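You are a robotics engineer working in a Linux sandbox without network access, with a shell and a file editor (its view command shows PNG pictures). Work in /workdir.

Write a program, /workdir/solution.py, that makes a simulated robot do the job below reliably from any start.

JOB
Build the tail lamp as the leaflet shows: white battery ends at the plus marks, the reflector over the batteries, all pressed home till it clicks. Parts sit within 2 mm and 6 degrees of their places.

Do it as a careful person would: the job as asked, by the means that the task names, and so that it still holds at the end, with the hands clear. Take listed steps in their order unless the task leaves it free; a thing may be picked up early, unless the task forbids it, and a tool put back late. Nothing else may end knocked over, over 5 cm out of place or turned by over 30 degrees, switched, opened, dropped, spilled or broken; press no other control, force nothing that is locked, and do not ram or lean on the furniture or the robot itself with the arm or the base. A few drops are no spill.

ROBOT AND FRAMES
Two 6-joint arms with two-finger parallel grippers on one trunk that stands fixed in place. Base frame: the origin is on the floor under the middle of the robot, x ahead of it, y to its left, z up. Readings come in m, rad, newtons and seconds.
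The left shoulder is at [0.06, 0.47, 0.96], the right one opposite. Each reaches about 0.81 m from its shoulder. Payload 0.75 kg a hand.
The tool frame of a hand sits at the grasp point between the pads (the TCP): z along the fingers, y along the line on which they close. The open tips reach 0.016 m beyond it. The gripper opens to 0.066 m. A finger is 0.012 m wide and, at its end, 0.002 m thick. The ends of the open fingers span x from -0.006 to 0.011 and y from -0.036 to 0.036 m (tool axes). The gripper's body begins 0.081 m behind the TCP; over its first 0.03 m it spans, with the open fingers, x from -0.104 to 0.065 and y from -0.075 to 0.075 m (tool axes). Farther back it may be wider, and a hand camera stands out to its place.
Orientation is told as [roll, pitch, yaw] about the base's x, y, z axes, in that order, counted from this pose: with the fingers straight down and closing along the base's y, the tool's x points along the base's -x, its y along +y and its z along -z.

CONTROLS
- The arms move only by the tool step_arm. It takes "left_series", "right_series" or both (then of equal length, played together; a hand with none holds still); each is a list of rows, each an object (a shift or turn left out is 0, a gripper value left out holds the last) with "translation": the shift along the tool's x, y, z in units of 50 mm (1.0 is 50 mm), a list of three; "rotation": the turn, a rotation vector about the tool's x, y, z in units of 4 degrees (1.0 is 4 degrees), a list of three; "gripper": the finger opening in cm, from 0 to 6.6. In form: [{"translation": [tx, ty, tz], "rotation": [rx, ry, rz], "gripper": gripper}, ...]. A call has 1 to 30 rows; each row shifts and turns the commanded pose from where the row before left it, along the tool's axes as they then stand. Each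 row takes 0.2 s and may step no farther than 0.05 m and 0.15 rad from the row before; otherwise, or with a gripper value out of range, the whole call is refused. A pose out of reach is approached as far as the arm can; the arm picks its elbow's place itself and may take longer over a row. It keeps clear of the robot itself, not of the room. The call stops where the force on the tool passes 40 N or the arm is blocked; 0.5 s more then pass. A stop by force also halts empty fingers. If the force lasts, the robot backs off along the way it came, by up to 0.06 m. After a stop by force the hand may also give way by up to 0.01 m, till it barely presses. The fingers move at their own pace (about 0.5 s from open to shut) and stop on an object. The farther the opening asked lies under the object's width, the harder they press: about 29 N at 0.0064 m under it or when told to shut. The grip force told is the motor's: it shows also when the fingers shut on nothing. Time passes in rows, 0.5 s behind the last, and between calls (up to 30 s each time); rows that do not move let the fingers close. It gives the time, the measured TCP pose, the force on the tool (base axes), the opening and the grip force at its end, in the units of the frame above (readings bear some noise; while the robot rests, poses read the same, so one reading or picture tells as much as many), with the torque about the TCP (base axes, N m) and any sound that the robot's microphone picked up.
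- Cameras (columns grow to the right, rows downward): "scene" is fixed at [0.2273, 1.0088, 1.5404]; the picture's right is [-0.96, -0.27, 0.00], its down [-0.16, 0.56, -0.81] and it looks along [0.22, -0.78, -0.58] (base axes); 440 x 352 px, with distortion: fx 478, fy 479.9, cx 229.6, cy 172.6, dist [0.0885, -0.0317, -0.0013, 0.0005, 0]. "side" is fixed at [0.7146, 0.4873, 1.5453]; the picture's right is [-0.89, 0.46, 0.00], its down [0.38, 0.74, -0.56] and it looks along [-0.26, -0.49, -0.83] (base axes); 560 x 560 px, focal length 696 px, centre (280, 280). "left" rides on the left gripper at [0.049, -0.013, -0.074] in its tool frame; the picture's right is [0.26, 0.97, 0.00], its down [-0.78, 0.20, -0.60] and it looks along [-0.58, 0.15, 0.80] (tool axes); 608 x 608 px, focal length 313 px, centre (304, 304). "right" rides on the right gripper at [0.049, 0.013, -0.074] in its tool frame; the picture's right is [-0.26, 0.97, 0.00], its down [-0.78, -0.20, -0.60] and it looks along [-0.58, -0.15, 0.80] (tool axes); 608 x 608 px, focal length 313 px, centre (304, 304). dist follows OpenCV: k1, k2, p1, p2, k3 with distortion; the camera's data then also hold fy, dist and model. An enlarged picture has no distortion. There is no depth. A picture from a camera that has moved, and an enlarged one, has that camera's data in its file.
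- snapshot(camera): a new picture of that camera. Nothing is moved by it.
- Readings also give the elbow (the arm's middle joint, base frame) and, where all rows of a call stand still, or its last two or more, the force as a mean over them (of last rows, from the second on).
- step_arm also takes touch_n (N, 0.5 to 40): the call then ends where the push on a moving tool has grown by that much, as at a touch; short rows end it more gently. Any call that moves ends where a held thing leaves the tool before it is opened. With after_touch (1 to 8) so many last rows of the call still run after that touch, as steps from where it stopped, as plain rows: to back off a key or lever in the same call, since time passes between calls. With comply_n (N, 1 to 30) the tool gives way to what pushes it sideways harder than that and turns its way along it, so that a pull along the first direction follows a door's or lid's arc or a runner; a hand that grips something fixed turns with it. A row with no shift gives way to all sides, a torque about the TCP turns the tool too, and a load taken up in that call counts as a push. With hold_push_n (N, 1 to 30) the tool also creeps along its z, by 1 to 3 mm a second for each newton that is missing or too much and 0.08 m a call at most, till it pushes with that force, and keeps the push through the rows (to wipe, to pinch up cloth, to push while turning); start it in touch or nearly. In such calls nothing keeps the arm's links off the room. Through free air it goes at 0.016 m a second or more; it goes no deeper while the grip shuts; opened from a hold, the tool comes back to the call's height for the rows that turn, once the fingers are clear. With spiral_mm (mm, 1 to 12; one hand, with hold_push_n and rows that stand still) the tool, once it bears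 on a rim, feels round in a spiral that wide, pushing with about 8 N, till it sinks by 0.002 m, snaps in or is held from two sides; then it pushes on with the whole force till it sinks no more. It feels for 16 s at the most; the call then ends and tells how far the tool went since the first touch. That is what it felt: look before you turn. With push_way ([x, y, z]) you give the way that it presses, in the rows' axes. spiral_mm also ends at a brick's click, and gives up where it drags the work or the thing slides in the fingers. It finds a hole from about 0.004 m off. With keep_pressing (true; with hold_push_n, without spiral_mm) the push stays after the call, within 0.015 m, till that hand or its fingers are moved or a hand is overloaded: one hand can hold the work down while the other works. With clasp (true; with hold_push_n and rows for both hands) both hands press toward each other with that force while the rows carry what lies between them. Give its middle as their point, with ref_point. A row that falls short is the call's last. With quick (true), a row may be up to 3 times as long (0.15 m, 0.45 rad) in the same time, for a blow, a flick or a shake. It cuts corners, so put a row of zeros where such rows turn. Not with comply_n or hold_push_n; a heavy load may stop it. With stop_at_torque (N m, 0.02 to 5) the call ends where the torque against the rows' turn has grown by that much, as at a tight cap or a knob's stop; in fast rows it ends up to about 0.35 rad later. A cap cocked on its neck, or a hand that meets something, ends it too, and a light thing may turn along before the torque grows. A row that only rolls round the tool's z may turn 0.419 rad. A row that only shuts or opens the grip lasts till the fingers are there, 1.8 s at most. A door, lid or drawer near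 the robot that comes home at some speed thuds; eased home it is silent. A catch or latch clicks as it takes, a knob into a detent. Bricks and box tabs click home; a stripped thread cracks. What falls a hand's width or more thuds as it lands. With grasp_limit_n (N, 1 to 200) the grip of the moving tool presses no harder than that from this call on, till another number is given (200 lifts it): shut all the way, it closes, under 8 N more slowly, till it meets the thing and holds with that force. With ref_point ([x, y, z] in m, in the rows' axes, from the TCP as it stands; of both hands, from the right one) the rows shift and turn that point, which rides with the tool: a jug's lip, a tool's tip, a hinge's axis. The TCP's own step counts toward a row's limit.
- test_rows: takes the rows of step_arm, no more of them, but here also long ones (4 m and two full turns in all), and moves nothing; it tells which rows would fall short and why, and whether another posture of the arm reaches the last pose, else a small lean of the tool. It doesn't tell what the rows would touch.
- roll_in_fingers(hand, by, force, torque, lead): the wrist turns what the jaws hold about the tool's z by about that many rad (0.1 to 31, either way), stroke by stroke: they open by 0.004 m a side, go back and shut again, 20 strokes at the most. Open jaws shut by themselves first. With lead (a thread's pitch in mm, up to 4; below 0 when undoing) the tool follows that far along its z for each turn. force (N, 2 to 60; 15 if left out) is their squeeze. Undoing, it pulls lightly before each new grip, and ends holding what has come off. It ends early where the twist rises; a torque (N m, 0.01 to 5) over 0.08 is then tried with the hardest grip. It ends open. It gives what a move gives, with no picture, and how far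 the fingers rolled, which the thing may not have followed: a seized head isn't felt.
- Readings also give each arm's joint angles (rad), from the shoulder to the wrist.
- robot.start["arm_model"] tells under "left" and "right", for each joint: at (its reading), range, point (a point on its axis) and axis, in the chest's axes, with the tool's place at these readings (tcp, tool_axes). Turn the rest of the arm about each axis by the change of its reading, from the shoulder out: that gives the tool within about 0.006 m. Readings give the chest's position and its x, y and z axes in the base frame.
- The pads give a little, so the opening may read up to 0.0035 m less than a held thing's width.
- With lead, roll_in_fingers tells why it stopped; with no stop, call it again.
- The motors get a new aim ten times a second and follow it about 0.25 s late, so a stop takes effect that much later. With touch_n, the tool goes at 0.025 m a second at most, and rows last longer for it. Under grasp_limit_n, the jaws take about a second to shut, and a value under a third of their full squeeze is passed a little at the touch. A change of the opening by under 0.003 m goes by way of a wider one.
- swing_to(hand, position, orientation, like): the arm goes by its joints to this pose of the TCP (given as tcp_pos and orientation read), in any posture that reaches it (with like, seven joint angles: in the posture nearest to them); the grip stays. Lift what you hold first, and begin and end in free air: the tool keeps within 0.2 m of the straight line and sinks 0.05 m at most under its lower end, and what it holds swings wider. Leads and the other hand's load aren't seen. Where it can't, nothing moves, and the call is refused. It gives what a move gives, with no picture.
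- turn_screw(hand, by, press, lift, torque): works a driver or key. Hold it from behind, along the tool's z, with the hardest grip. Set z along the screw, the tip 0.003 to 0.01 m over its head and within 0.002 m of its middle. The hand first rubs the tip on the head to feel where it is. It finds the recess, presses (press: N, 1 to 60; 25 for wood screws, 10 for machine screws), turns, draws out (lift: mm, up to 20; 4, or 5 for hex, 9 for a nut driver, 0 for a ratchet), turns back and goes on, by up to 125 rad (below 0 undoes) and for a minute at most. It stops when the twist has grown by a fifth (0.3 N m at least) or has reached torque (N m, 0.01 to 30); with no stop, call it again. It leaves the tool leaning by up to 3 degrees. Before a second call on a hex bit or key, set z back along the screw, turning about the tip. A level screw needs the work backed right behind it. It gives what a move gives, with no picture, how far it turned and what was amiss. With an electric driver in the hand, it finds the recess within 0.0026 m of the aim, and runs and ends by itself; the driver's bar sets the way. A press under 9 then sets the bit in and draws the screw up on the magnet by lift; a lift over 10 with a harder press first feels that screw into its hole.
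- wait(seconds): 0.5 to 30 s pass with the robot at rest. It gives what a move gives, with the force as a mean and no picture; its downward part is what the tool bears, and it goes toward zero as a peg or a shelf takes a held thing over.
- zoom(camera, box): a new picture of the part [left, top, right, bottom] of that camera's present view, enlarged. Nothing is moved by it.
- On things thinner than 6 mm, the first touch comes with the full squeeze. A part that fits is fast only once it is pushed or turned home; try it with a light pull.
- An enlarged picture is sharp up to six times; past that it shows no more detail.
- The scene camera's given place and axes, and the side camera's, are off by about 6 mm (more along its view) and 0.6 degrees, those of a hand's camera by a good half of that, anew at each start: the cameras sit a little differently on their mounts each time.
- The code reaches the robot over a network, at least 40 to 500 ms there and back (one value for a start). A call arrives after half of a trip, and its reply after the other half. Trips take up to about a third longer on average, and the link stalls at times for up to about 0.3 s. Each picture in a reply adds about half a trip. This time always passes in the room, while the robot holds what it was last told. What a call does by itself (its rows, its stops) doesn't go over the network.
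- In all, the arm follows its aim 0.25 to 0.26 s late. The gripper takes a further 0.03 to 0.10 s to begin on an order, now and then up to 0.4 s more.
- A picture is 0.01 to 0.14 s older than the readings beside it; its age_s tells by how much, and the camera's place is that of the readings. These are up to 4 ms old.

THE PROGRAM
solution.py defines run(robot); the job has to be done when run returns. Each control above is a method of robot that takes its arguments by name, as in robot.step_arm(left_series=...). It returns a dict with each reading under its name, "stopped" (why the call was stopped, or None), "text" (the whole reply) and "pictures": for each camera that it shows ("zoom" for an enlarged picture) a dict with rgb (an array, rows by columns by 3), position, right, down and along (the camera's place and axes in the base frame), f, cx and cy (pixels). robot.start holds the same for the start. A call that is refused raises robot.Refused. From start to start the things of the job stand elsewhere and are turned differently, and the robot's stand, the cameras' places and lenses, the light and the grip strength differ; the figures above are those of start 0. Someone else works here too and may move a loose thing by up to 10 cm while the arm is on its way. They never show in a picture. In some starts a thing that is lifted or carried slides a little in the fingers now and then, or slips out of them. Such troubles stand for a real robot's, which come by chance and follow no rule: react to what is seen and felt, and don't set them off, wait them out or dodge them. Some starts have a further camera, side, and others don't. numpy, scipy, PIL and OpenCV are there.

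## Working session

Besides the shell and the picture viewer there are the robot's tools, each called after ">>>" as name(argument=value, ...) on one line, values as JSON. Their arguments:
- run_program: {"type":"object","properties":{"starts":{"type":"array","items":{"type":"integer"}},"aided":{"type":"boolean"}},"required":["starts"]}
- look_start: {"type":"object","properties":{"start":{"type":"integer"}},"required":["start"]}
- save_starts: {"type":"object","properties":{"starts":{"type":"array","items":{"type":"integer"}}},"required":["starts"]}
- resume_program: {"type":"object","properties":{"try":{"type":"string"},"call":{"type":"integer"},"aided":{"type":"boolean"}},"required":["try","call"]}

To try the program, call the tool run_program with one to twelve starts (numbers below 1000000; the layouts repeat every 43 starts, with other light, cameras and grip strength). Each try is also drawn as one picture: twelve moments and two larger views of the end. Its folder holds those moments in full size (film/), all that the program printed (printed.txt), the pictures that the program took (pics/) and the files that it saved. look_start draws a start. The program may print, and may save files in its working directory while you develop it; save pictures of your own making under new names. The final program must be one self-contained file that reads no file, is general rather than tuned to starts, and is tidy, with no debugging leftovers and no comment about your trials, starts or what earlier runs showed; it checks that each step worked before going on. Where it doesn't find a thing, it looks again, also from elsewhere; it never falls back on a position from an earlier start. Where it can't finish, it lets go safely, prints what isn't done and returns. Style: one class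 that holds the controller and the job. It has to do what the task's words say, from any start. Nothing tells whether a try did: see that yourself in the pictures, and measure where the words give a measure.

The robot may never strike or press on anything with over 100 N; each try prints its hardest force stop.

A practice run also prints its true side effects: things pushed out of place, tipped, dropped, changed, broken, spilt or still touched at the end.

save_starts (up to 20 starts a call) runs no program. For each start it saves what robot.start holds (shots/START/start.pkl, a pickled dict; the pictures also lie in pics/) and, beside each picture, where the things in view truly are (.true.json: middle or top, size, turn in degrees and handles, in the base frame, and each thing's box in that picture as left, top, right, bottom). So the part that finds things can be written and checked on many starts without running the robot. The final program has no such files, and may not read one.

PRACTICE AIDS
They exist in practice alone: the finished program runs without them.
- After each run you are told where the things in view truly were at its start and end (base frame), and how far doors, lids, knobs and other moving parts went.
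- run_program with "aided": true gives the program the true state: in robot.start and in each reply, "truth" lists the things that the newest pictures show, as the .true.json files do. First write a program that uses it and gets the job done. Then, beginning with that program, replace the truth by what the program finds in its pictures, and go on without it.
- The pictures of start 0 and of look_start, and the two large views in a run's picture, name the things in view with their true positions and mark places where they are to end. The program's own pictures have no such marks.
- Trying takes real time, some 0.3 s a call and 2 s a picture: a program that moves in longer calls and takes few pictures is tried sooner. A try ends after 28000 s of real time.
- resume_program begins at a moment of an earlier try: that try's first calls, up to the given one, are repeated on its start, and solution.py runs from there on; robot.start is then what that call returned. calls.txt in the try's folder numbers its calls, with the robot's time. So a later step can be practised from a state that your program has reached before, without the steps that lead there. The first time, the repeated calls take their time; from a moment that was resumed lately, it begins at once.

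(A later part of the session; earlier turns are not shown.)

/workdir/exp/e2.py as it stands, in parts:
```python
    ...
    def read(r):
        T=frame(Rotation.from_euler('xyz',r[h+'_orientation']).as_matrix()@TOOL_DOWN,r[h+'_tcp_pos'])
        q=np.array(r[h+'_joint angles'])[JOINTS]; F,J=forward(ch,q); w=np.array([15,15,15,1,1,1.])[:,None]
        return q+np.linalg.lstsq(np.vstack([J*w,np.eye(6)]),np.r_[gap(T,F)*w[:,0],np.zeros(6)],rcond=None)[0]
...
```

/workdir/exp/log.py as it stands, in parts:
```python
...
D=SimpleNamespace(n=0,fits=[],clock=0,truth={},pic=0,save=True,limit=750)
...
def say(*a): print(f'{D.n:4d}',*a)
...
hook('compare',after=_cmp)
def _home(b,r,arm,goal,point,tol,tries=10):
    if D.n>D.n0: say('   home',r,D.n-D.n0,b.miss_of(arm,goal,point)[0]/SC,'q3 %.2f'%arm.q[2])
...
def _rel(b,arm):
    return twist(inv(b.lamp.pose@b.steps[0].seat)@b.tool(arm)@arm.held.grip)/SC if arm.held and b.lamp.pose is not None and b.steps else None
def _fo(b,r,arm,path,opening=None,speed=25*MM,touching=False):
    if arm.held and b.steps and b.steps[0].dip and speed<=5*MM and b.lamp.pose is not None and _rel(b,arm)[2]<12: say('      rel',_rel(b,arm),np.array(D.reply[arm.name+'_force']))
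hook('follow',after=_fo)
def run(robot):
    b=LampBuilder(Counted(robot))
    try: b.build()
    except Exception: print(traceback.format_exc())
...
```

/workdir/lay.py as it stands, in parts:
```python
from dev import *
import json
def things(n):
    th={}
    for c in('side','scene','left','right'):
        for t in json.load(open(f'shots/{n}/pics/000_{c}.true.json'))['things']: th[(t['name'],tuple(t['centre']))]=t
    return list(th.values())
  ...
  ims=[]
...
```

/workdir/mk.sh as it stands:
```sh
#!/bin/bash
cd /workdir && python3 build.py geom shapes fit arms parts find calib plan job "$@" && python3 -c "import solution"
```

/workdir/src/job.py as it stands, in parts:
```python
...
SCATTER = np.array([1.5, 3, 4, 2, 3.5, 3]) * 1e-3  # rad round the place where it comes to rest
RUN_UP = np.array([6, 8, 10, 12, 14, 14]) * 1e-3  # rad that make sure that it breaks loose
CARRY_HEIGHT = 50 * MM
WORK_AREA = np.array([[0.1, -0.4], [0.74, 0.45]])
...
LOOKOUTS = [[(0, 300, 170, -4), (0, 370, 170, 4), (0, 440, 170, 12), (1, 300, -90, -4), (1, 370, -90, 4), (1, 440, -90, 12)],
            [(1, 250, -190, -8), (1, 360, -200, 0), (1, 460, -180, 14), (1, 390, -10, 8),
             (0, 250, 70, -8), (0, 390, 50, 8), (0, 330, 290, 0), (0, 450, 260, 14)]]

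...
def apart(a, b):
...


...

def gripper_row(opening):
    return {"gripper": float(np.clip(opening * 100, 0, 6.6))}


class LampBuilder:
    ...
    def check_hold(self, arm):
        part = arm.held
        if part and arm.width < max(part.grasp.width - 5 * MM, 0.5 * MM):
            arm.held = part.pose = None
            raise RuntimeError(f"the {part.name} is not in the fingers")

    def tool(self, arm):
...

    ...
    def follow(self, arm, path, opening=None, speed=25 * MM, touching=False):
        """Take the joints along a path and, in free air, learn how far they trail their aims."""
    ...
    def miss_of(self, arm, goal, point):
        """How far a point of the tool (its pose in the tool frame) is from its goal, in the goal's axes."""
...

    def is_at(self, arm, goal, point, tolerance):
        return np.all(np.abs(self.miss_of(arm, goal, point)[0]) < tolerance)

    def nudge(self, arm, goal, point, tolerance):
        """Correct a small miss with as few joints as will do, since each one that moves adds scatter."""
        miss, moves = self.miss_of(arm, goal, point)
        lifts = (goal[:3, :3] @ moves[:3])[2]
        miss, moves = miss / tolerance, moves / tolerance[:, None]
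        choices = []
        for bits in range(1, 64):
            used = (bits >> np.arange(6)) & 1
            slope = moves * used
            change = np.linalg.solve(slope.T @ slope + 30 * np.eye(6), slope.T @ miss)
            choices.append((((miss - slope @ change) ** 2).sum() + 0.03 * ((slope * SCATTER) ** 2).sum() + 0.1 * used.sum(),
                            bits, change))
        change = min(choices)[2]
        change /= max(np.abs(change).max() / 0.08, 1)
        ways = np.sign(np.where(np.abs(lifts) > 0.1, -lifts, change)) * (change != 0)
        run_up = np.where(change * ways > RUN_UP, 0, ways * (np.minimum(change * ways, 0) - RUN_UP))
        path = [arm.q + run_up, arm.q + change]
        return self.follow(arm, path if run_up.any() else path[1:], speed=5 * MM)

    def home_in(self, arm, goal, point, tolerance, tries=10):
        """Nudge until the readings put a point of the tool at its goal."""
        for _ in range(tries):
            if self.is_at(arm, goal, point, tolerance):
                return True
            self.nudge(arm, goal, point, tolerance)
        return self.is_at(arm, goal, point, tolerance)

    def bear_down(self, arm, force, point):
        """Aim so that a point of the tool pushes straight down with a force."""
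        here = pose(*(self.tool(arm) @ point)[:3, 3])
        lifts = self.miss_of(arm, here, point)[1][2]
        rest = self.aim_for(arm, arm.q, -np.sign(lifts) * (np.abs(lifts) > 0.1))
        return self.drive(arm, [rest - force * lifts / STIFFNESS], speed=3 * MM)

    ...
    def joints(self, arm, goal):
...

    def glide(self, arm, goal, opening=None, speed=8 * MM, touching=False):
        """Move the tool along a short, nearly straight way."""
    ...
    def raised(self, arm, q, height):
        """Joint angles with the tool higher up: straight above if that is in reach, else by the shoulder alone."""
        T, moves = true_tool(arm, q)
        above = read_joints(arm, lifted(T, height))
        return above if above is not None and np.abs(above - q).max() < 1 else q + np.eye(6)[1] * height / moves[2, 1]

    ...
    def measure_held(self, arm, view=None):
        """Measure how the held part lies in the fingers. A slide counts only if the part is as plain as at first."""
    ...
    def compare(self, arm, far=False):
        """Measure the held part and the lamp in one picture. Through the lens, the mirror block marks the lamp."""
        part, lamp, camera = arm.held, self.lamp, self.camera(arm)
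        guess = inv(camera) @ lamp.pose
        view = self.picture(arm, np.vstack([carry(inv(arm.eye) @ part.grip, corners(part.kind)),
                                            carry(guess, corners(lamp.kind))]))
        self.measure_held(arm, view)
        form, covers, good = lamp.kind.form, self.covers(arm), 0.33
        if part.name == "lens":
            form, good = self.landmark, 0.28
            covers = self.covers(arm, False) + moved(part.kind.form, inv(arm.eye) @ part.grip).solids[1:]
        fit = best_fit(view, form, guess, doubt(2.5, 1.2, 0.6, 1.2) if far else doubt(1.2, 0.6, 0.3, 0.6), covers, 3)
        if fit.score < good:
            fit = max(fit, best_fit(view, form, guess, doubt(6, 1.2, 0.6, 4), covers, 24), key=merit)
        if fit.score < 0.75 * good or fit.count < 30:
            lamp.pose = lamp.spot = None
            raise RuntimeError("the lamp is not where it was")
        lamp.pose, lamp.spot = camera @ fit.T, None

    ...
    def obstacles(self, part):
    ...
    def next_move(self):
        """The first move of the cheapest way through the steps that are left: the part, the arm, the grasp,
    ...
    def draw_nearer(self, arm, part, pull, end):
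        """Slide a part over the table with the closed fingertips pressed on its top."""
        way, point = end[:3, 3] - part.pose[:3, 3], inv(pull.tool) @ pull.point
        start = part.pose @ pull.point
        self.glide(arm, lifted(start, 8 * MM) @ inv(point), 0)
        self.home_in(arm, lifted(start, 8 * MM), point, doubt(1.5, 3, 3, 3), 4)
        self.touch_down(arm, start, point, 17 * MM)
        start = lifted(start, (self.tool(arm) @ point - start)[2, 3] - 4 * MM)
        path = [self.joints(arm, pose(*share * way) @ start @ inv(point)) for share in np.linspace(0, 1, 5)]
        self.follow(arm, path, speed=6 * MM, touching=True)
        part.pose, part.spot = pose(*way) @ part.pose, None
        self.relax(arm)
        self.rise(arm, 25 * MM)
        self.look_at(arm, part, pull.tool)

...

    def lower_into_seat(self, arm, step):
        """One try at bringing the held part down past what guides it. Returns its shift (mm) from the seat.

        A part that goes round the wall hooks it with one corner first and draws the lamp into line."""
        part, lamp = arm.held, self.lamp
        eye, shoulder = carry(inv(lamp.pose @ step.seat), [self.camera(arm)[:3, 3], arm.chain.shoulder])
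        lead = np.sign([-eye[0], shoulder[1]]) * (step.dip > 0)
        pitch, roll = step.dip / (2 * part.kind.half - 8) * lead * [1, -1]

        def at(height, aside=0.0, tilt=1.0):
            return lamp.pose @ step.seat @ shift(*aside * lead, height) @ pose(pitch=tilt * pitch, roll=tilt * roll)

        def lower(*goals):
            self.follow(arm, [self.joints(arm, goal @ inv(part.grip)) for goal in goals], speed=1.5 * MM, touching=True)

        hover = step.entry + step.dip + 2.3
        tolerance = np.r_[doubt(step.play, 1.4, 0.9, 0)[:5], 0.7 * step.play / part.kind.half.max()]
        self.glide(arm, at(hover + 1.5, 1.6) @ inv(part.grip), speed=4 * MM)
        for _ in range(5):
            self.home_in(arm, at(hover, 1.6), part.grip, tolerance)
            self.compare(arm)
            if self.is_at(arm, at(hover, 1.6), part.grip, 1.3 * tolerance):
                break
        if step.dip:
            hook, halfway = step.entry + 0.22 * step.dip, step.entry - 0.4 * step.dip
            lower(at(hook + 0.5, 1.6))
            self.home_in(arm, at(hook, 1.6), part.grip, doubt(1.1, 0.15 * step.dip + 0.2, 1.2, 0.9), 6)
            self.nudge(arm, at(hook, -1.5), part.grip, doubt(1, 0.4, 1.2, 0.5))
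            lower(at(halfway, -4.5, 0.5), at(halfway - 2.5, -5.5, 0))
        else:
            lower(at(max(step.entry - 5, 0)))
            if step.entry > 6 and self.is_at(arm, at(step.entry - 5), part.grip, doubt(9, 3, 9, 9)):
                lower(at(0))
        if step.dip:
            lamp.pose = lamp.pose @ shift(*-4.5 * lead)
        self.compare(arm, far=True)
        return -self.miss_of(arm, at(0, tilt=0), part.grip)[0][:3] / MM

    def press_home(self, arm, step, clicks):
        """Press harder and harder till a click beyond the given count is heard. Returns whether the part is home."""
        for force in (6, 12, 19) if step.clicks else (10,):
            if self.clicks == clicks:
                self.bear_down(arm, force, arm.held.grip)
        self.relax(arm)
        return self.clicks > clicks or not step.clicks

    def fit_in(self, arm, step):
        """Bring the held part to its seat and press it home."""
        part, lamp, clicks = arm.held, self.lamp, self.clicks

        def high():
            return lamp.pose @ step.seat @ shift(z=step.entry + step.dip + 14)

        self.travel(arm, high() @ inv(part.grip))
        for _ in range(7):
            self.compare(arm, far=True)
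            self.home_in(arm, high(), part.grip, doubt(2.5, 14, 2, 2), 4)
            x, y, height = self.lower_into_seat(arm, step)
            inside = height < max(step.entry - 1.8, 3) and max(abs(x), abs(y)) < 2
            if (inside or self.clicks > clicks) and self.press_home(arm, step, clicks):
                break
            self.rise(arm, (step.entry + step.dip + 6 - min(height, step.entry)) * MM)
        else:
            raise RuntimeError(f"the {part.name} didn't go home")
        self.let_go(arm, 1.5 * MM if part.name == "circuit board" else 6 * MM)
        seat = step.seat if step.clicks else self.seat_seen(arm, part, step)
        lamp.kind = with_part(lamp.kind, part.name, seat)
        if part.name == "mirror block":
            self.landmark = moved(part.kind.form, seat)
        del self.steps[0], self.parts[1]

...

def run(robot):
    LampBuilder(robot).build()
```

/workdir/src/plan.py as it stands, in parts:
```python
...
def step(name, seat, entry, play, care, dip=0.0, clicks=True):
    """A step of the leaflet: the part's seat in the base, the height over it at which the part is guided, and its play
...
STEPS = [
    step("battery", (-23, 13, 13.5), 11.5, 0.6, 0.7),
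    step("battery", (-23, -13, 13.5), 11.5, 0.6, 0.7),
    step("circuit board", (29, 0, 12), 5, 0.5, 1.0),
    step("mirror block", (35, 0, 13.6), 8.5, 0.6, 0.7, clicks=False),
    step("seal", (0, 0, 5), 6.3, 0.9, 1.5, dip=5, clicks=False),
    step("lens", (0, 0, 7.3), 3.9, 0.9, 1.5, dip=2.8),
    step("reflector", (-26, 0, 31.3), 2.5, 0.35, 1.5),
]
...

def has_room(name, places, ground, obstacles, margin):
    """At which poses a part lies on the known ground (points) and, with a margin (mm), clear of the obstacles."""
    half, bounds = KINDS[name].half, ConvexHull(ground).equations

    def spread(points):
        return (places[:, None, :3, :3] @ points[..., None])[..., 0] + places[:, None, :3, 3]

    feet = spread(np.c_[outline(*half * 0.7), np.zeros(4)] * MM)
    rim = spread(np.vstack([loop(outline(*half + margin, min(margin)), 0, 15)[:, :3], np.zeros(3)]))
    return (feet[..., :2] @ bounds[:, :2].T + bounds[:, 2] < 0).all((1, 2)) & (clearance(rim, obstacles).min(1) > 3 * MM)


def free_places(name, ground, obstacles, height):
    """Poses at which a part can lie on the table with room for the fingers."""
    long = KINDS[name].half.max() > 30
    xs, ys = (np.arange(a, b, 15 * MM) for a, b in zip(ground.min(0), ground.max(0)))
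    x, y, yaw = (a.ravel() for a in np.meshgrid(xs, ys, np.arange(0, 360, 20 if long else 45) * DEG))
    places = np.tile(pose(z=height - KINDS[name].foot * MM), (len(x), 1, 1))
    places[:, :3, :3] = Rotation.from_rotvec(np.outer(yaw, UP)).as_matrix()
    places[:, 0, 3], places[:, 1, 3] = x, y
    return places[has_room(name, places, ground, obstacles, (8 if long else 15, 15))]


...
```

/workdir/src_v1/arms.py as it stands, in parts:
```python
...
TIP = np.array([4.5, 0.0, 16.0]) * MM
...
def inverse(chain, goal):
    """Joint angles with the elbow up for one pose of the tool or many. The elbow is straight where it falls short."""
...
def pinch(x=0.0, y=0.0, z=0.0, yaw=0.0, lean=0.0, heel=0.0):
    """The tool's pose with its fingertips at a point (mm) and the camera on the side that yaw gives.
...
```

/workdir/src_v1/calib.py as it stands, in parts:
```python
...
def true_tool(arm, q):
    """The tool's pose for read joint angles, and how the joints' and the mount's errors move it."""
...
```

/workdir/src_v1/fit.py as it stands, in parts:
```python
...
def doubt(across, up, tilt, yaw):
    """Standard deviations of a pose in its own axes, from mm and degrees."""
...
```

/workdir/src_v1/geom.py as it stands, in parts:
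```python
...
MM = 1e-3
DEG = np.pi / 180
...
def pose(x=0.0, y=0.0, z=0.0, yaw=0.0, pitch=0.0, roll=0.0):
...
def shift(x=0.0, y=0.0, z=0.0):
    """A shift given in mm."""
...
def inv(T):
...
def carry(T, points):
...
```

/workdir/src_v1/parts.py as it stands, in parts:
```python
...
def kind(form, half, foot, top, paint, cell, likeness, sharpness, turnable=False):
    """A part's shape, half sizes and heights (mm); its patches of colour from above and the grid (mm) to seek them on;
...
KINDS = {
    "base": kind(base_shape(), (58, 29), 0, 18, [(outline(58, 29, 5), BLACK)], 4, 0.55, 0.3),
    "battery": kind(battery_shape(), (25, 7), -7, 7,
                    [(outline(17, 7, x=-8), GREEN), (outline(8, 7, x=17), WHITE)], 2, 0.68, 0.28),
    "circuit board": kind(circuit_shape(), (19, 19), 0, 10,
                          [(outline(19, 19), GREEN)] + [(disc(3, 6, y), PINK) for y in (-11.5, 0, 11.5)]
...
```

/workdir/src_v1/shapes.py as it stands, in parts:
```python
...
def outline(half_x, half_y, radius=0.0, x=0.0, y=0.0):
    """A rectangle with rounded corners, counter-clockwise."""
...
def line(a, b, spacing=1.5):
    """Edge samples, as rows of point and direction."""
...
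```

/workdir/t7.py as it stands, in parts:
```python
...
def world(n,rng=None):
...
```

```bash
cd /workdir; cp -r src src_v2; python3 - <<'E'
s=open('src/plan.py').read()
old=s[s.index("def has_room"):s.index("def free_places")]
new='''def has_room(name, places, ground, obstacles, margin):
    """At which poses a part lies on the known ground (points) and, with a margin (mm), clear of the obstacles."""
    half, bounds = KINDS[name].half * MM, ConvexHull(ground).equations
    axes, middles = places[:, :2, :2], places[:, :2, 3]
    feet = (axes @ outline(*half * 0.7).T).transpose(0, 2, 1) + middles[:, None]
    free = (feet @ bounds[:, :2].T + bounds[:, 2] < 0).all((1, 2))
    half = half + np.array(margin) * MM
    for T, other, _ in obstacles:
        between, overlap = middles - T[:2, 3], np.abs(T[:2, :2].T @ axes)
        free &= np.any(np.c_[np.abs(between @ T[:2, :2]) - overlap @ half - other * MM,
                             np.abs(between[:, None] @ axes)[:, 0] - other * MM @ overlap - half] > 0, axis=1)
    return free


'''
s=s.replace(old,new).replace("(8 if long else 15, 15)","(9 if long else 16, 16)")
s=s.replace('''step("seal", (0, 0, 5), 6.3, 0.9, 1.5, dip=5, clicks=False),
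    step("lens", (0, 0, 7.3), 3.9, 0.9, 1.5, dip=2.8),
    step("reflector", (-26, 0, 31.3), 2.5, 0.35, 1.5),''','''step("seal", (0, 0, 5), 6.1, 0.7, 1.5, dip=3.8, clicks=False),
    step("lens", (0, 0, 7.3), 3.6, 0.7, 1.5, dip=2.3),
    step("reflector", (-26, 0, 31.3), 2.2, 0.35, 1.5),''')
s=s.replace('(-23, 13, 13.5)','(-22.6, 13, 13.5)').replace('(-23, -13, 13.5)','(-22.6, -13, 13.5)')
open('src/plan.py','w').write(s)

s=open('src/job.py').read()
old=s[s.index("    def is_at(self"):s.index("    def bear_down")]
new='''    def is_at(self, arm, goal, point, tolerance):
        return np.all(np.abs(in_units(tolerance, self.miss_of(arm, goal, point)[0])) < 1)

    def nudge(self, arm, goal, point, tolerance, joints=None):
        """Correct a small miss with as few joints as will do, since each one that moves adds scatter.

        Where the joints are given, the move may touch something and is slow."""
        miss, moves = self.miss_of(arm, goal, point)
        lifts = (goal[:3, :3] @ moves[:3])[2]
        miss, moves = in_units(tolerance, miss), in_units(tolerance, moves)
        choices = []
        for bits in [sum(1 << j for j in joints)] if joints else range(1, 64):
            used = (bits >> np.arange(6)) & 1
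            slope = moves * used
            change = np.linalg.solve(slope.T @ slope + 30 * np.eye(6), slope.T @ miss)
            choices.append((((miss - slope @ change) ** 2).sum() + 0.03 * ((slope * SCATTER) ** 2).sum() + 0.1 * used.sum(),
                            bits, change))
        change = min(choices)[2]
        change /= max(np.abs(change).max() / 0.08, 1)
        ways = np.sign(np.where(np.abs(lifts) > 0.1, -lifts, change)) * (change != 0)
        run_up = np.where(change * ways > RUN_UP, 0, ways * (np.minimum(change * ways, 0) - RUN_UP))
        path = [arm.q + run_up, arm.q + change]
        return self.follow(arm, path if run_up.any() else path[1:], speed=(3 if joints else 5) * MM, touching=bool(joints))

    def home_in(self, arm, goal, point, tolerance, tries=10, joints=None):
        """Nudge until the readings put a point of the tool at its goal."""
        for _ in range(tries):
            if self.is_at(arm, goal, point, tolerance):
                return True
            self.nudge(arm, goal, point, tolerance, joints)
        return self.is_at(arm, goal, point, tolerance)

'''
s=s.replace(old,new)
s=s.replace('''def gripper_row(''','''def in_units(tolerance, miss):
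    """A miss in units of a tolerance: six sizes, or six allowed deviations as columns."""
    return np.linalg.solve(np.diag(tolerance) if tolerance.ndim == 1 else tolerance, miss)


def gripper_row(''')
s=s.replace("CARRY_HEIGHT = 50 * MM","SWING, LIFT, NOD = 0, 1, 4  # the shoulder's two joints and the wrist's pitch\nCARRY_HEIGHT = 50 * MM")
s=s.replace("q + np.eye(6)[1] * height / moves[2, 1]","q + np.eye(6)[LIFT] * height / moves[2, LIFT]")
old=s[s.index("    def lower_into_seat"):s.index("    def press_home")]
new='''    def lower_into_seat(self, arm, step):
        """One try at bringing the held part down past what guides it. Returns its shift (mm) from the seat.

        The shoulder alone lowers it, along an arc from which it can't stray. A part that goes round the wall
        hooks that with its farthest corner first and draws the lamp into line."""
        part, lamp = arm.held, self.lamp
        arc = self.miss_of(arm, lamp.pose @ step.seat, part.grip)[1][:, LIFT]
        arc /= arc[2]
        lead, meeting = np.sign(arc[:2]) * (step.dip > 0), step.entry + step.dip
        pitch, roll = step.dip / (2 * part.kind.half) * lead * [1, -1]

        def on_arc(height, aside=1.3):
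            way = arc[:2] * (height - meeting) + aside * lead
            return lamp.pose @ step.seat @ shift(*way, height) @ pose(pitch=pitch, roll=roll)

        def within(across, up, turns):
            box = np.diag(np.r_[across * MM, across * MM, 0, turns])
            box[:, 2] = arc * up * MM
            return box

        def height_now():
            return -self.miss_of(arm, lamp.pose @ step.seat, part.grip)[0][2] / MM

        def sink(height):
            self.follow(arm, [arm.q + np.eye(6)[LIFT] * (height - height_now()) * MM / true_tool(arm, arm.q)[1][2, LIFT]],
                        speed=1.5 * MM, touching=True)

        def settle(drawn):
            goal = lamp.pose @ step.seat @ shift(*drawn)
            self.follow(arm, [self.joints(arm, goal @ inv(part.grip))], speed=1.5 * MM, touching=True)

        hover, loose = meeting + 3.5, np.ones(3)
        turns = np.minimum(np.r_[0.45 / part.kind.half[::-1], 0.7 * step.play / part.kind.half.max()], 1.2 * DEG)
        self.glide(arm, on_arc(hover + 1) @ inv(part.grip), speed=4 * MM)
        for _ in range(5):
            self.home_in(arm, on_arc(hover), part.grip, within(step.play, 2.2, turns))
            self.compare(arm)
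            if self.is_at(arm, on_arc(hover), part.grip, 1.3 * within(step.play, 2.2, turns)):
                break
        if step.dip:
            hook = step.entry + 0.35 * step.dip
            self.home_in(arm, on_arc(hook), part.grip, within(50, 0.25 * step.dip, loose), 7, [LIFT])
            self.nudge(arm, on_arc(height_now(), -1.4), part.grip, doubt(1, 9, 9, 9), [SWING, NOD])
            sink(step.dip - 1.5)
            drawn = 1.2 * lead + self.miss_of(arm, lamp.pose @ step.seat, part.grip)[0][:2] / MM
            settle(-drawn)
            lamp.pose = lamp.pose @ shift(*-drawn)
        else:
            sink(step.entry - 4)
            if 3 < height_now() < step.entry - 1.5:
                settle((0, 0))
        self.compare(arm, far=True)
        return -self.miss_of(arm, lamp.pose @ step.seat, part.grip)[0][:3] / MM

'''
s=s.replace(old,new)
s=s.replace("max(abs(x), abs(y)) < 2\n","max(abs(x), abs(y)) < 1.8\n")
s=s.replace('''            arm.held = part.pose = None
            raise''','''            part.pose = part.home if apart(self.tool(arm) @ part.grip, part.home) < 10 * MM else None
            arm.held = None
            raise''')
s=s.replace("(self.tool(arm) @ point - start)[2, 3] - 4 * MM)","(self.tool(arm) @ point - start)[2, 3] - 12 * MM)")
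open('src/job.py','w').write(s)
E
cat > t14.py <<'E'
from t7 import *
b=world(2)
for L in LOOKOUTS:
    for index,x,y,lean in L:
        a=b.arms[index]; print(index,x,y,lean,[np.round(inverse(a.chain,pinch(x,y,z,np.pi,lean*DEG)),2) for z in (1040,1000)])
import time; t=time.time(); b.next_move(); print(time.time()-t)
E
python3 t14.py
```

```text
0 300 170 -4 [array([0.86, 0.13, 1.43, 0.05, 1.63, 0.86]), array([0.86, 0.13, 1.55, 0.05, 1.5 , 0.85])]
0 370 170 4 [array([ 0.79,  0.22,  1.29, -0.05,  1.58,  0.78]), array([ 0.79,  0.23,  1.42, -0.05,  1.44,  0.79])]
0 440 170 12 [array([ 0.72,  0.33,  1.14, -0.14,  1.51,  0.72]), array([ 0.72,  0.33,  1.28, -0.14,  1.37,  0.74])]
1 300 -90 -4 [array([0.97, 0.36, 1.09, 0.06, 1.73, 0.98]), array([0.97, 0.36, 1.23, 0.06, 1.59, 0.97])]
1 370 -90 4 [array([ 0.9 ,  0.47,  0.92, -0.05,  1.71,  0.89]), array([ 0.9 ,  0.45,  1.08, -0.05,  1.57,  0.9 ])]
1 440 -90 12 [array([ 0.84,  0.61,  0.69, -0.16,  1.7 ,  0.81]), array([ 0.84,  0.57,  0.9 , -0.16,  1.53,  0.84])]
1 250 -190 -8 [array([ 0.89, -0.  ,  1.6 ,  0.11,  1.63,  0.9 ]), array([0.89, 0.01, 1.72, 0.11, 1.5 , 0.88])]
1 360 -200 0 [array([0.72, 0.16, 1.38, 0.  , 1.6 , 0.72]), array([0.72, 0.17, 1.51, 0.  , 1.47, 0.72])]
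1 460 -180 14 [array([ 0.69,  0.34,  1.13, -0.15,  1.48,  0.69]), array([ 0.69,  0.34,  1.27, -0.16,  1.34,  0.71])]
1 390 -10 8 [array([ 0.99,  0.88,  0.2 , -0.13,  1.98,  0.93]), array([ 0.99,  0.94,  0.2 , -0.12,  1.92,  0.94])]
0 250 70 -8 [array([1.06, 0.36, 1.1 , 0.12, 1.75, 1.08]), array([1.06, 0.35, 1.25, 0.12, 1.61, 1.06])]
0 390 50 8 [array([ 0.94,  0.69,  0.54, -0.12,  1.83,  0.91]), array([ 0.94,  0.62,  0.81, -0.11,  1.64,  0.93])]
0 330 290 0 [array([ 0.58, -0.1 ,  1.7 ,  0.  ,  1.54,  0.58]), array([ 0.58, -0.09,  1.82,  0.  ,  1.41,  0.58])]
0 450 260 14 [array([ 0.55,  0.14,  1.42, -0.13,  1.37,  0.56]), array([ 0.55,  0.15,  1.54, -0.13,  1.24,  0.58])]
4.113055467605591
```

```bash
cd /workdir; python3 - <<'E'
s=open('src/job.py').read()
s=s.replace("(1, 390, -10, 8),","(1, 370, -60, 8),").replace("(0, 390, 50, 8)","(0, 370, 80, 8)")
s=s.replace('''        self.measure_held(arm, view)
        form, covers, good''','''        red_on_red = part.name == "reflector" and (inv(lamp.pose) @ self.tool(arm) @ part.grip)[2, 3] < (lamp.kind.top + 7) * MM
        if not red_on_red:
            self.measure_held(arm, view)
        form, covers, good''')
s=s.replace("(step.entry + step.dip + 6 - min(height, step.entry)) * MM","(step.entry + step.dip + 12 - min(height, step.entry)) * MM")
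open('src/job.py','w').write(s)
s=open('exp/log.py').read()
s=s.replace("def _home(b,r,arm,goal,point,tol,tries=10):","def _home(b,r,arm,goal,point,tol,tries=10,joints=None):")
old=s[s.index("def _fo("):s.index("def run(robot)")]
new='''def _fo(b,r,arm,path,opening=None,speed=25*MM,touching=False):
    if arm.held and b.steps and touching and speed<=3*MM and b.lamp.pose is not None and abs(_rel(b,arm)[0])<15: say('      rel',_rel(b,arm),'F',np.array(D.reply[arm.name+'_force']),'want',(path[-1]-D.q0)*1e3,'got',(arm.q-D.q0)*1e3)
    elif not arm.held and touching: say('      tip',carry(b.tool(arm),TIP)/MM,'F',np.array(D.reply[arm.name+'_force']))
hook('follow',before=lambda b,arm,*a,**k:setattr(D,'q0',arm.q.copy()),after=_fo)
hook('widen_ground',after=lambda b,r,l:say('GROUND',b.ground.min(0)/MM,b.ground.max(0)/MM))
'''
s=s.replace(old,new)
open('exp/log.py','w').write(s)
E
./mk.sh exp/log.py; timeout 200 python3 t7.py 4 11 1 | cut -c1-330
```

```text
4 2.7s batt:r16(1.64,1.03) batt:r8(1.60,1.01) base:l8(1.02,1.14)>[0.38,0.03,-140] circ:l-0(1.78,1.07) mirr:l-0(1.11,1.10) seal:l-0(1.34,1.13) lens:r16(0.93,1.11) refl:l-0(1.53,1.10)
11 2.6s base:l16(1.04,1.03)>[0.42,0.05,40] batt:r24(1.49,1.14) batt:r16(1.84,0.99) circ:l-0(1.88,1.05) mirr:l8(1.11,1.23) seal:l-0(1.54,1.06) lens:r24(1.32,1.01) refl:l-0(1.59,1.05)
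1 4.9s base:l16(0.97,1.84)>[0.29,0.05,100] batt:r-0(1.53,1.11) batt:r8(1.54,1.12) circ:l-0(1.54,1.67) PULL mirr:l46(0.98)[-96.59  25.88] mirr:l24(1.02,2.03) seal:l-0(1.09,1.50) lens:r8(1.32,1.03) refl:l-0(1.18,1.35)
```

>>> run_program(starts=[1,5,11,0])

```text
start 1: the program ran to its end; ended at 900 s after 364 calls; force stops 0; side effects: none; picture: runs/021_start1/film.png
truly, at the start (base frame, m): lamp base middle [0.445, 0.005, 0.749], turned 179.0 degrees; mirror block middle [0.604, 0.024, 0.745], turned -86.0 degrees; white seal middle [0.529, 0.197, 0.759], turned -64.0 degrees; green battery middle [0.286, -0.055, 0.757], turned -91.0 degrees; green battery middle [0.331, -0.056, 0.757], turned 89.0 degrees; circuit board middle [0.439, 0.19, 0.763], turned -64.0 degrees; red lens middle [0.505, -0.169, 0.753], turned 45.0 degrees; red reflector middle [0.468, 0.133, 0.761], turned -64.0 degrees; ribbed board middle [0.497, 0.181, 0.749], turned -64.0 degrees; ribbed board middle [0.309, -0.055, 0.748], turned -91.0 degrees; dome nut middle [0.576, 0.333, 0.756], turned -90.0 degrees; dome nut middle [0.576, 0.397, 0.756], turned -90.0 degrees
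truly, at the end (base frame, m): lamp base middle [0.303, 0.044, 0.749], turned 0.0 degrees; mirror block middle [0.338, 0.044, 0.759], turned 0.0 degrees; white seal middle [0.303, 0.044, 0.746], turned 0.0 degrees; green battery middle [0.28, 0.031, 0.754], turned 0.0 degrees; green battery middle [0.28, 0.057, 0.755], turned -2.0 degrees; circuit board middle [0.332, 0.044, 0.757], turned -1.0 degrees; red lens middle [0.303, 0.044, 0.761], turned 0.0 degrees; red reflector middle [0.277, 0.044, 0.775], turned -1.0 degrees; dome nut middle [0.576, 0.397, 0.756], turned -90.0 degrees; dome nut middle [0.576, 0.333, 0.756], turned -90.0 degrees; ribbed board middle [0.497, 0.181, 0.749], turned -64.0 degrees; ribbed board middle [0.309, -0.055, 0.748], turned -91.0 degrees; pedal end plate middle [0.626, 0.365, 0.759], turned -90.0 degrees
 1.3  0. ] F [-1.3 -3.5  0.9] want [0.  2.7 0.  0.  0.  0. ] got [ 0.6 -1.2 -0.7 -0.6 -0.5  1.3]
 322    home False 7 [ 1.2 -1.2 -2.5 -0.  -0.1 -0. ] q3 0.88
 323       rel [-1.  -0.8  6.3 -2.9  1.5 -0.1] F [ 5.3 10.5 -1.9] want [ 0.1  0.   0.   0.  15.1  0. ] got [-0.2  0.4  1.2 -0.1 11.8 -0. ]
 324       rel [-1.  -1.   3.8 -3.1  1.6 -0.1] F [-2.5 -4.2  1.8] want [0.  9.7 0.  0.  0.  0. ] got [-0.1  6.2 -3.4  0.  -0.2  0.1]
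 325       rel [-1.3 -0.2  1.4  0.1  0.  -0.4] F [ 7.  13.7 -4.7] want [   3.6  -62.5  139.8  -13.3 -135.9   23.7] got [   2.9  -56.   121.6  -11.4 -125.    27.6]
 326   cmp 0.55/623[ 0.  0. -0.  0. -0.  0.] 0.38/246[ 0.9  3.2  0.   0.1  0.  -1.2] REL [ 0.1 -1.1  1.3 -0.   0.   0.8]
 326   lowered [ 0.1 -1.1  1.3]
      [call 327 heard snap stopped None ]
 327    bear 6 z 746.4 [-2.  -8.5  5.5]
 330    grip 64.0 -> 64.2
 331       tip [298.5  44.7 786.3] F [ 2.1  6.4 -4.3]
 332  FIT_IN None clicks 4 clock 823.9
 332 MOVE reflector left x0 yaw180 lean-0 heel0 w44 from (462 130 756.8 -64°) to None clock 823.9
 335   sight base far True 0.62/751[-1.9 -2.9  0.4 -0.3  0.   0.4] 0.33/771[-2.4 -0.3  0.5 -0.8 -0.  -1.5] (298 44 739.5 -2°)
 337   sight reflector far True 0.66/233[ 0.5  1.3  0.1  0.2 -0.   0.1] 0.66/233[-0.9 -1.3  0.1  0.2  0.1 -3.9] (463 130 756.9 -64°)
 339   sight reflector near True 0.66/232[-0.1 -0.1  0.2 -0.1 -0.  -0. ] (463 130 757.1 -64°)
 340    grip 58.0 -> 57.8
 344    home True 4 [-0.7 -0.3 -0.1 -0.1  0.6  0.3] q3 1.21
 345       tip [463.  131.2 761. ] F [-9.3  7.2  2.4]
 346    grip 0.0 -> 42.8
 348   held 0.69/198[-0.5  0.1  0.1 -0.2  0.1  0.1] width 42.8
 350   cmp 0.50/198[-0.1 -0.1  0.1 -0.1 -0.1 -0. ] 0.50/198[-0.1 -0.1  0.2 -0.3 -0.1 -0. ] 0.57/420[-0.1  0.  -0.1 -0.  -0.  -0. ] REL [ 3.7  4.4 13.6  0.5 -0.4 -0.1]
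 352    home True 2 [ 0.5 -0.7  0.9 -0.  -0.3 -0.3] q3 1.51
 354    home True 1 [-0.3  0.4 -0.5 -0.3 -0.1 -0.2] q3 1.50
 355   cmp 0.59/410[ 0.2  0.   0.1 -0.  -0.   0.1] REL [ 0.7 -1.6  6.1  0.3  0.1  0.1]
 356       rel [-0.2 -0.6  1.6  0.7  0.4  0.1] F [0.4 0.3 4.8] want [ 0.  16.6  0.   0.   0.   0. ] got [ 0.2  9.6 -0.5  1.5 -1.7 -0. ]
 357   cmp 0.59/388[-0.  -0.9 -0.1 -0.1  0.1  0.7] REL [-0.3  0.5  1.7  0.8  0.2 -0.5]
 357   lowered [-0.3  0.5  1.7]
      [call 358 heard snap stopped None ]
 358    bear 6 z 771.1 [-0.7  1.5  5.5]
 361    grip 50.0 -> 49.9
 362       tip [269.3  45.4 796.8] F [ 0.2  0.3 -5.2]
 363  FIT_IN None clicks 5 clock 894.6
The lamp is built.
 364 END clock 899.5

start 5: the program ran to its end; ended at 1182 s after 409 calls; force stops 0; side effects: none; picture: runs/021_start5/film.png
truly, at the start (base frame, m): lamp base middle [0.593, 0.101, 0.749], turned 90.0 degrees; mirror block middle [0.488, 0.115, 0.745], turned 151.0 degrees; white seal middle [0.467, 0.224, 0.759], turned -86.0 degrees; green battery middle [0.431, -0.133, 0.757], turned -107.0 degrees; green battery middle [0.474, -0.147, 0.757], turned 73.0 degrees; circuit board middle [0.381, 0.253, 0.763], turned -86.0 degrees; red lens middle [0.592, -0.118, 0.753], turned -83.0 degrees; red reflector middle [0.385, 0.189, 0.761], turned -86.0 degrees; ribbed board middle [0.453, -0.14, 0.748], turned -107.0 degrees; ribbed board middle [0.431, 0.222, 0.749], turned -86.0 degrees; dome nut middle [0.626, 0.383, 0.756], turned -90.0 degrees; dome nut middle [0.626, 0.447, 0.756], turned -90.0 degrees; pedal end plate middle [0.676, 0.415, 0.759], turned -90.0 degrees; amber reflector middle [0.73, 0.383, 0.78], turned 0.0 degrees; leaflet middle [0.784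, 0.123, 0.873], turned -93.0 degrees; peg board middle [0.708, 0.415, 0.752], turned -90.0 degrees
truly, at the end (base frame, m): lamp base middle [0.402, 0.034, 0.749], turned 60.0 degrees; mirror block middle [0.42, 0.064, 0.759], turned 62.0 degrees; white seal middle [0.403, 0.034, 0.746], turned -120.0 degrees; green battery middle [0.402, 0.008, 0.755], turned 61.0 degrees; green battery middle [0.379, 0.021, 0.755], turned 60.0 degrees; circuit board middle [0.417, 0.059, 0.757], turned 60.0 degrees; red lens middle [0.402, 0.034, 0.761], turned 60.0 degrees; red reflector middle [0.389, 0.012, 0.775], turned -120.0 degrees; ribbed board middle [0.431, 0.222, 0.749], turned -87.0 degrees; ribbed board middle [0.453, -0.14, 0.748], turned -107.0 degrees; dome nut middle [0.626, 0.383, 0.756], turned -90.0 degrees; dome nut middle [0.626, 0.447, 0.756], turned -90.0 degrees; dust cap middle [0.598, 0.57, 0.75], turned -90.0 degrees

 366       rel [-1.8 -5.9  6.   2.4 -1.4 -0.8] F [-2.6  2.9  1.8] want [0.  2.9 0.  0.  0.  0. ] got [  0.1   5.9 -13.1  -3.6   4.4   1.6]
 366    home False 7 [ 0.6  5.1 -1.8 -0.1  0.3  0.8] q3 1.14
 367       rel [ 1.3 -1.   9.6  3.9 -1.2 -1.6] F [-1.7  1.7 -0.2] want [-7.6  0.   0.   0.  37.8  0. ] got [ -7.7   0.7 -11.5  -3.2  42.7   1.4]
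 368       rel [ 0.8  0.   5.1  4.6 -1.  -1.9] F [-8.6  6.8  6.7] want [ 0.  16.1  0.   0.   0.   0. ] got [ -1.   16.3 -13.7   3.7  10.7  -0.8]
 369       rel [ 0.7 -1.8  1.  -0.2  0.3 -0.3] F [ 9.3 -7.3 -3.1] want [  -2.2  -62.4  152.6   61.5 -152.2  -94.1] got [  -2.9  -53.7  133.7   64.5 -143.3  -96.6]
 370   cmp 0.60/571[-0.2 -0.   0.1 -0.   0.3  0. ] 0.30/243[-1.4 -3.8 -0.4  0.1 -0.1  0.5] REL [-0.1  0.8  1.5 -0.3  0.8 -0.8]
 370   lowered [-0.1  0.8  1.5]
      [call 371 heard snap stopped None ]
 371    bear 6 z 742.9 [-3.3  1.9 13.2]
 374    grip 64.0 -> 64.1
 375       tip [419.5  47.2 782.4] F [ 9.1 -7.9 -3.6]
 376  FIT_IN None clicks 4 clock 1090.3
 376 MOVE reflector left x0 yaw90 lean8 heel0 w52 from (394 188 753.6 94°) to None clock 1090.3
 379   sight base far True 0.59/926[ 4.   1.   0.2 -0.   0.  -2.5] 0.59/926[-8.4  4.4  0.2  0.2  0.4 -0.5] (410 34 735.7 60°)
 381   sight reflector far True 0.63/241[ 1.1  1.7 -0.1  0.2  0.1 -0. ] 0.63/241[ 1.  -1.3 -0.   0.3  0.   3.7] (393 187 753.7 94°)
 383   sight reflector near True 0.57/241[ 0.3  0.1 -0.1 -0.3 -0.1  0. ] (393 187 753.7 94°)
 384    home True 1 [-0.5 -0.2  0.3 -0.2 -0.   0.2] q3 1.82
 385       tip [393.6 187.5 756.9] F [0.6 1.3 3.2]
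 387    home True 2 [ 1.1 -0.4 -0.1 -0.7  0.2  0.4] q3 1.81
 388    grip 0.0 -> 50.9
 390   held 0.66/209[-0.   0.   0.4  0.2  0.8  0.4] width 50.9
 392   cmp 0.60/209[ 0.   0.  -0.   0.1  0.1 -0. ] 0.52/563[ 0.1  0.1 -0.1 -0.2 -0.1  0.3] REL [ 0.6  2.2 15.7  0.7 -0.3 -0.5]
 399    home True 6 [-0.1  0.2 -0.7 -0.   0.1  0. ] q3 1.07
 400   cmp 0.52/564[-0.2 -0.2 -0.1 -0.1  0.1  0. ] REL [-0.2 -1.   6.5  0.1 -0.2 -0. ]
 401       rel [-0.2 -0.8  1.4  0.2 -0.3 -0.2] F [-3.   4.2  3.7] want [ 0.  14.5  0.   0.   0.   0. ] got [ 0.2  9.7 -0.9 -0.4 -6.4 -1. ]
 402   cmp 0.54/541[-0.  -0.6  0.2  0.1 -0.   0.4] REL [-0.2 -0.   1.1  0.1 -0.3 -0.5]
 402   lowered [-0.2 -0.   1.1]
      [call 403 heard snap stopped None ]
 403    bear 6 z 767.3 [-4.9  6.7  5.7]
 406    grip 58.0 -> 57.6
 407       tip [394.9  10.6 791.4] F [ 0.7  0.5 -5.9]
 408  FIT_IN None clicks 5 clock 1175.9
The lamp is built.
 409 END clock 1182.1

start 11: the program ran to its end; ended at 802 s after 350 calls; force stops 0; side effects: none; picture: runs/021_start11/film.png
truly, at the start (base frame, m): lamp base middle [0.436, -0.003, 0.749], turned -92.0 degrees; mirror block middle [0.352, -0.01, 0.745], turned -104.0 degrees; white seal middle [0.446, 0.203, 0.759], turned -66.0 degrees; green battery middle [0.34, -0.161, 0.757], turned -91.0 degrees; green battery middle [0.385, -0.161, 0.757], turned 89.0 degrees; circuit board middle [0.355, 0.2, 0.763], turned -66.0 degrees; red lens middle [0.486, -0.196, 0.753], turned 122.0 degrees; red reflector middle [0.381, 0.141, 0.761], turned -66.0 degrees; ribbed board middle [0.363, -0.161, 0.748], turned -91.0 degrees; ribbed board middle [0.413, 0.188, 0.749], turned -66.0 degrees; leaflet middle [0.663, 0.038, 0.873], turned -92.0 degrees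; dome nut middle [0.476, 0.333, 0.756], turned -90.0 degrees
truly, at the end (base frame, m): lamp base middle [0.407, 0.045, 0.749], turned 43.0 degrees; mirror block middle [0.433, 0.069, 0.759], turned -138.0 degrees; white seal middle [0.407, 0.045, 0.746], turned -137.0 degrees; green battery middle [0.381, 0.04, 0.755], turned 41.0 degrees; green battery middle [0.399, 0.02, 0.754], turned 41.0 degrees; red lens middle [0.407, 0.045, 0.761], turned 43.0 degrees; red reflector middle [0.388, 0.028, 0.775], turned -138.0 degrees; dome nut middle [0.476, 0.397, 0.756], turned -90.0 degrees; dome nut middle [0.476, 0.333, 0.756], turned -90.0 degrees; dust cap middle [0.448, 0.52, 0.75], turned -90.0 degrees; pedal end plate middle [0.526, 0.365, 0.759], turned -90.0 degrees; ribbed board middle [0.413, 0.188, 0.749], turned -66.0 degrees; ribbed board middle [0.359, -0.161, 0.748], turned -91.0 degrees; amber reflector middle [0.58, 0.397, 0.78], turned 0.0 degrees; peg board middle [0.558, 0.365, 0.752], turned -90.0 degrees; amber reflector middle [0.58, 0.333, 0.78], turned 0.0 degrees
2  2.1  1.1]
 306    home True 1 [ 0.4  0.8  0.2  0.4 -0.8 -0.1] q3 0.87
 307       rel [-1.4 -0.6  3.5 -3.   2.4  0.1] F [ 1.8  4.4 -1.2] want [-1.7  0.   0.   0.  12.2  0. ] got [ 0.2  1.  -1.5 -2.3 10.3  0.4]
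 308       rel [-1.4 -1.1  3.1 -3.   2.4  0.1] F [-3.2 -4.6  3.6] want [0.  4.4 0.  0.  0.  0. ] got [-0.4  0.6  0.2 -1.1 -0.4  0.1]
 309       rel [-2.8 -1.7  1.1  0.  -0.2  0.1] F [ 8.7 14.7 -3.9] want [ -17.2  -54.1  129.6   42.8 -131.   -18.1] got [ -15.9  -59.3  137.1   41.6 -137.1  -17.2]
 310   cmp 0.55/667[ 0.  0.  0. -0. -0.  0.] 0.40/195[-0.1  0.6 -0.1 -0.  -0.  -0.2] REL [-0.1  0.   1.2  0.  -0.2  0.3]
 310   lowered [-0.1  0.   1.2]
      [call 311 heard snap stopped None ]
 311    bear 6 z 746.5 [-0.8 -1.3  7.8]
 314    grip 64.0 -> 64.1
 315       tip [399.5  42.6 783.8] F [ 4.7  6.4 -4.1]
 316  FIT_IN None clicks 4 clock 726.0
 316 MOVE reflector left x0 yaw0 lean-0 heel0 w44 from (381 147 756.8 115°) to None clock 726.0
 319   sight base far True 0.66/570[-1.6 -0.4 -0.2 -0.1  0.2  0.6] 0.51/572[ 8.9  2.5 -0.3  0.  -0.  -1.2] (411 54 738.8 44°)
 321   sight reflector far True 0.68/231[ 0.6 -1.7  0.2 -0.4 -0.2  0.4] 0.68/231[ 2.   0.8  0.2 -0.5 -0.2 -4.7] (382 149 757.0 115°)
 323   sight reflector near True 0.68/231[ 0.1  0.1 -0.1  0.1 -0.   0.1] (382 148 756.9 115°)
 324    grip 58.0 -> 57.5
 325       tip [382.1 148.3 761.4] F [ 1.4 -0.8  2.4]
 326    grip 0.0 -> 42.9
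 328   held 0.67/199[-0.2 -0.   0.1  0.2  0.1 -0.1] width 42.9
 330   cmp 0.47/198[ 0.   0.   0.1 -0.  -0.1  0. ] 0.42/198[ 1.8 -0.   3.  -0.6 -2.5  0.4] 0.66/170[ 0.2  0.   0.1  0.1 -0.1 -0. ] REL [ 1.3  3.4 13.7  0.4 -0.1  0.2]
 333    home True 3 [-0.4 -0.4 -2.7 -0.2 -0.   0. ] q3 1.04
 335    home True 1 [ 0.4  0.3 -1.  -0.2 -0.2 -0.1] q3 1.03
 336   cmp 0.66/185[ 0.1 -0.1 -0.1  0.   0.   0. ] REL [-0.6 -1.2  6.7  0.2  0.2  0.1]
 340    home True 4 [ 0.3  0.5 -0.4  0.2 -0.1  0. ] q3 1.04
 341   cmp 0.66/181[-0.2 -0.1  0.   0.  -0.  -0. ] REL [-0.2 -1.4  6.1 -0.2  0.1  0. ]
 342       rel [-0.1 -0.6  1.9  0.   0.1  0. ] F [-1.6  2.1  3.5] want [ 0.  14.3  0.   0.   0.   0. ] got [-0.5  6.5  2.1  1.  -4.8 -0.2]
 343   cmp 0.65/170[-0.2 -0.8 -0.   0.1 -0.1  0.9] REL [ 0.1  0.7  2.  -0.1  0.2 -0.8]
 343   lowered [0.1 0.7 2. ]
      [call 344 heard snap stopped None ]
 344    bear 6 z 770.3 [-1.6  2.8  7.1]
 347    grip 50.0 -> 49.8
 348       tip [392.1  34.3 793.3] F [-0.6  0.8 -4.7]
 349  FIT_IN None clicks 5 clock 796.3
The lamp is built.
 350 END clock 802.1

start 0: the program ran to its end; ended at 1360 s after 491 calls; force stops 0; side effects: none; picture: runs/021_start0/film.png
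truly, at the start (base frame, m): lamp base middle [0.572, 0.085, 0.749], turned -177.0 degrees; mirror block middle [0.425, -0.162, 0.745], turned -157.0 degrees; white seal middle [0.457, 0.208, 0.759], turned -111.0 degrees; green battery middle [0.368, 0.009, 0.757], turned -114.0 degrees; green battery middle [0.409, -0.01, 0.757], turned 66.0 degrees; circuit board middle [0.391, 0.27, 0.763], turned -111.0 degrees; red lens middle [0.564, -0.057, 0.753], turned -6.0 degrees; red reflector middle [0.368, 0.211, 0.761], turned -111.0 degrees; ribbed board middle [0.423, 0.221, 0.749], turned -111.0 degrees; ribbed board middle [0.389, 0.0, 0.748], turned -114.0 degrees; dome nut middle [0.626, 0.383, 0.756], turned -90.0 degrees; dome nut middle [0.626, 0.447, 0.756], turned -90.0 degrees; pedal end plate middle [0.676, 0.415, 0.759], turned -90.0 degrees; amber reflector middle [0.73, 0.383, 0.78], turned 0.0 degrees; peg board middle [0.708, 0.415, 0.752], turned -90.0 degrees; dust cap middle [0.598, 0.57, 0.75], turned -90.0 degrees
truly, at the end (base frame, m): lamp base middle [0.455, 0.201, 0.767], turned -111.0 degrees; mirror block middle [0.443, 0.169, 0.777], turned 70.0 degrees; white seal middle [0.455, 0.201, 0.764], turned 69.0 degrees; green battery middle [0.475, 0.218, 0.772], turned -111.0 degrees; green battery middle [0.451, 0.228, 0.772], turned -110.0 degrees; circuit board middle [0.445, 0.174, 0.775], turned -111.0 degrees; red lens middle [0.564, -0.057, 0.753], turned -6.0 degrees; red reflector middle [0.368, 0.21, 0.761], turned -111.0 degrees; ribbed board middle [0.424, 0.221, 0.749], turned -111.0 degrees; dome nut middle [0.626, 0.383, 0.756], turned -90.0 degrees; dome nut middle [0.626, 0.447, 0.756], turned -90.0 degrees;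 dust cap middle [0.598, 0.57, 0.75], turned -90.0 degrees
.1  0. ] q3 1.43
 435       tip [465.8 213.9 758.1] F [-1.5  0.6  3. ]
 436    home True 1 [ 0.8 -0.2 -0.7  0.1 -0.3  0.3] q3 1.44
 437    grip 0.0 -> 57.4
 439   held 0.32/612[ 1.  -0.8 -0.6 -1.1 -2.1  0.2] 0.31/590[-2.6  2.8 -1.   0.7 -2.8  0.2] width 57.4
 442   cmp 0.30/610[-0.1 -0.   0.1 -0.1 -0.  -0. ] REL [-3.2 -2.2 24.8 -0.5  0.  -0.5]
 442  FIT_IN raised clicks 3 clock 1205.7
Trouble: the seal can't be made out in the fingers.
 442  put_down (461 215 755.2 70°)
 444   held 0.31/611[-0.1 -0.   0.  -0.1  0.  -0. ] width 57.4
 445    home True 1 [ 0.4  0.5 -1.4  0.4 -0.  -0.3] q3 1.56
 446       rel [-6.4  0.4 -2.4  0.2 -0.   0.3] F [-5.3  2.   6.9] want [ -1.1  25.4  -4.3   3.5 -13.  -11.9] got [ 0.  15.2 -7.6  0.6 -9.7 -2.9]
 448    grip 68.0 -> 66.2
 449       tip [460.5 212.5 779.7] F [ 0.7 -0.3 -3.5]
 451   sight seal far True 0.48/672[-4.7 -0.1 -1.1 -1.7 -0.7 -0.3] 0.46/672[-3.8 -2.2 -2.3  1.2 -0.1 -0.2] (462 209 753.9 70°)
 451 MOVE seal left x0 yaw180 lean16 heel0 w58 from (462 209 753.9 -110°) to None clock 1219.7
 453   sight base far False 0.25/1172[-6.1  1.  -0.1  0.1 -0.7 -0.1] 0.18/1096[-2.6  0.9 -1.4  1.7 -0.6 -2.7] (466 219 755.4 70°)
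 455   sight base far False 0.29/1087[-12.1   0.8   0.4   2.   -0.9  -0.1] 0.16/1193[-1.5 -5.3  2.  -0.1  1.6  3.6] (466 219 755.4 70°)
Trouble: the base is not where it was.
 457    grip 74.2 -> 66.2
 458       tip [466.5 218.4 904.6] F [ 0.2 -0.6 -4. ]
 463   cand base 0.51/1765 0.24/1738 0.13/1645 0.12/1714 0.08/1639 0.09/1749 | (460 205 756.5 -110°)1.13
 467   cand base 0.53/1774 0.32/1648 0.10/1780 0.07/1764 | (458 205 755.0 -110°)1.15
 472   cand base 0.56/1715 0.31/1663 0.18/1803 0.10/1764 0.07/1650 0.10/1767 | (460 205 755.9 -110°)1.15
 479 SURVEY base(460 205 753.1 -110°) table 739.0 clock 1311.8
 479 MOVE seal left x0 yaw0 lean16 heel0 w58 from (462 209 753.9 70°) to None clock 1311.8
 482   sight base far True 0.56/1319[-1.2 -0.3  1.9 -0.2 -0.3  0.2] 0.56/1319[ 3.8  0.2  1.9 -0.1 -0.2 -5.1] (460 206 755.1 -110°)
 485   sight seal far True 0.51/488[6.2 2.1 1.2 1.5 1.4 0.1] 0.52/487[ 3.2  2.   1.3  0.4  0.9 -0.1] (462 215 755.2 70°)
 487   sight seal near False 0.30/558[ 0.6  0.9 -0.9 -0.2  0.   0.2] 0.37/661[ 1.3  0.7  4.6 -0.6  0.9 -0.1] (462 215 755.2 70°)
Trouble: the seal can't be made out from close by.
 489    grip 74.2 -> 66.2
 490       tip [461.3 216.4 794.8] F [ 0.   0.2 -4.9]
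Giving up: the seal could not be fitted.
Not done: seal, lens, reflector.
 491 END clock 1360.3
```

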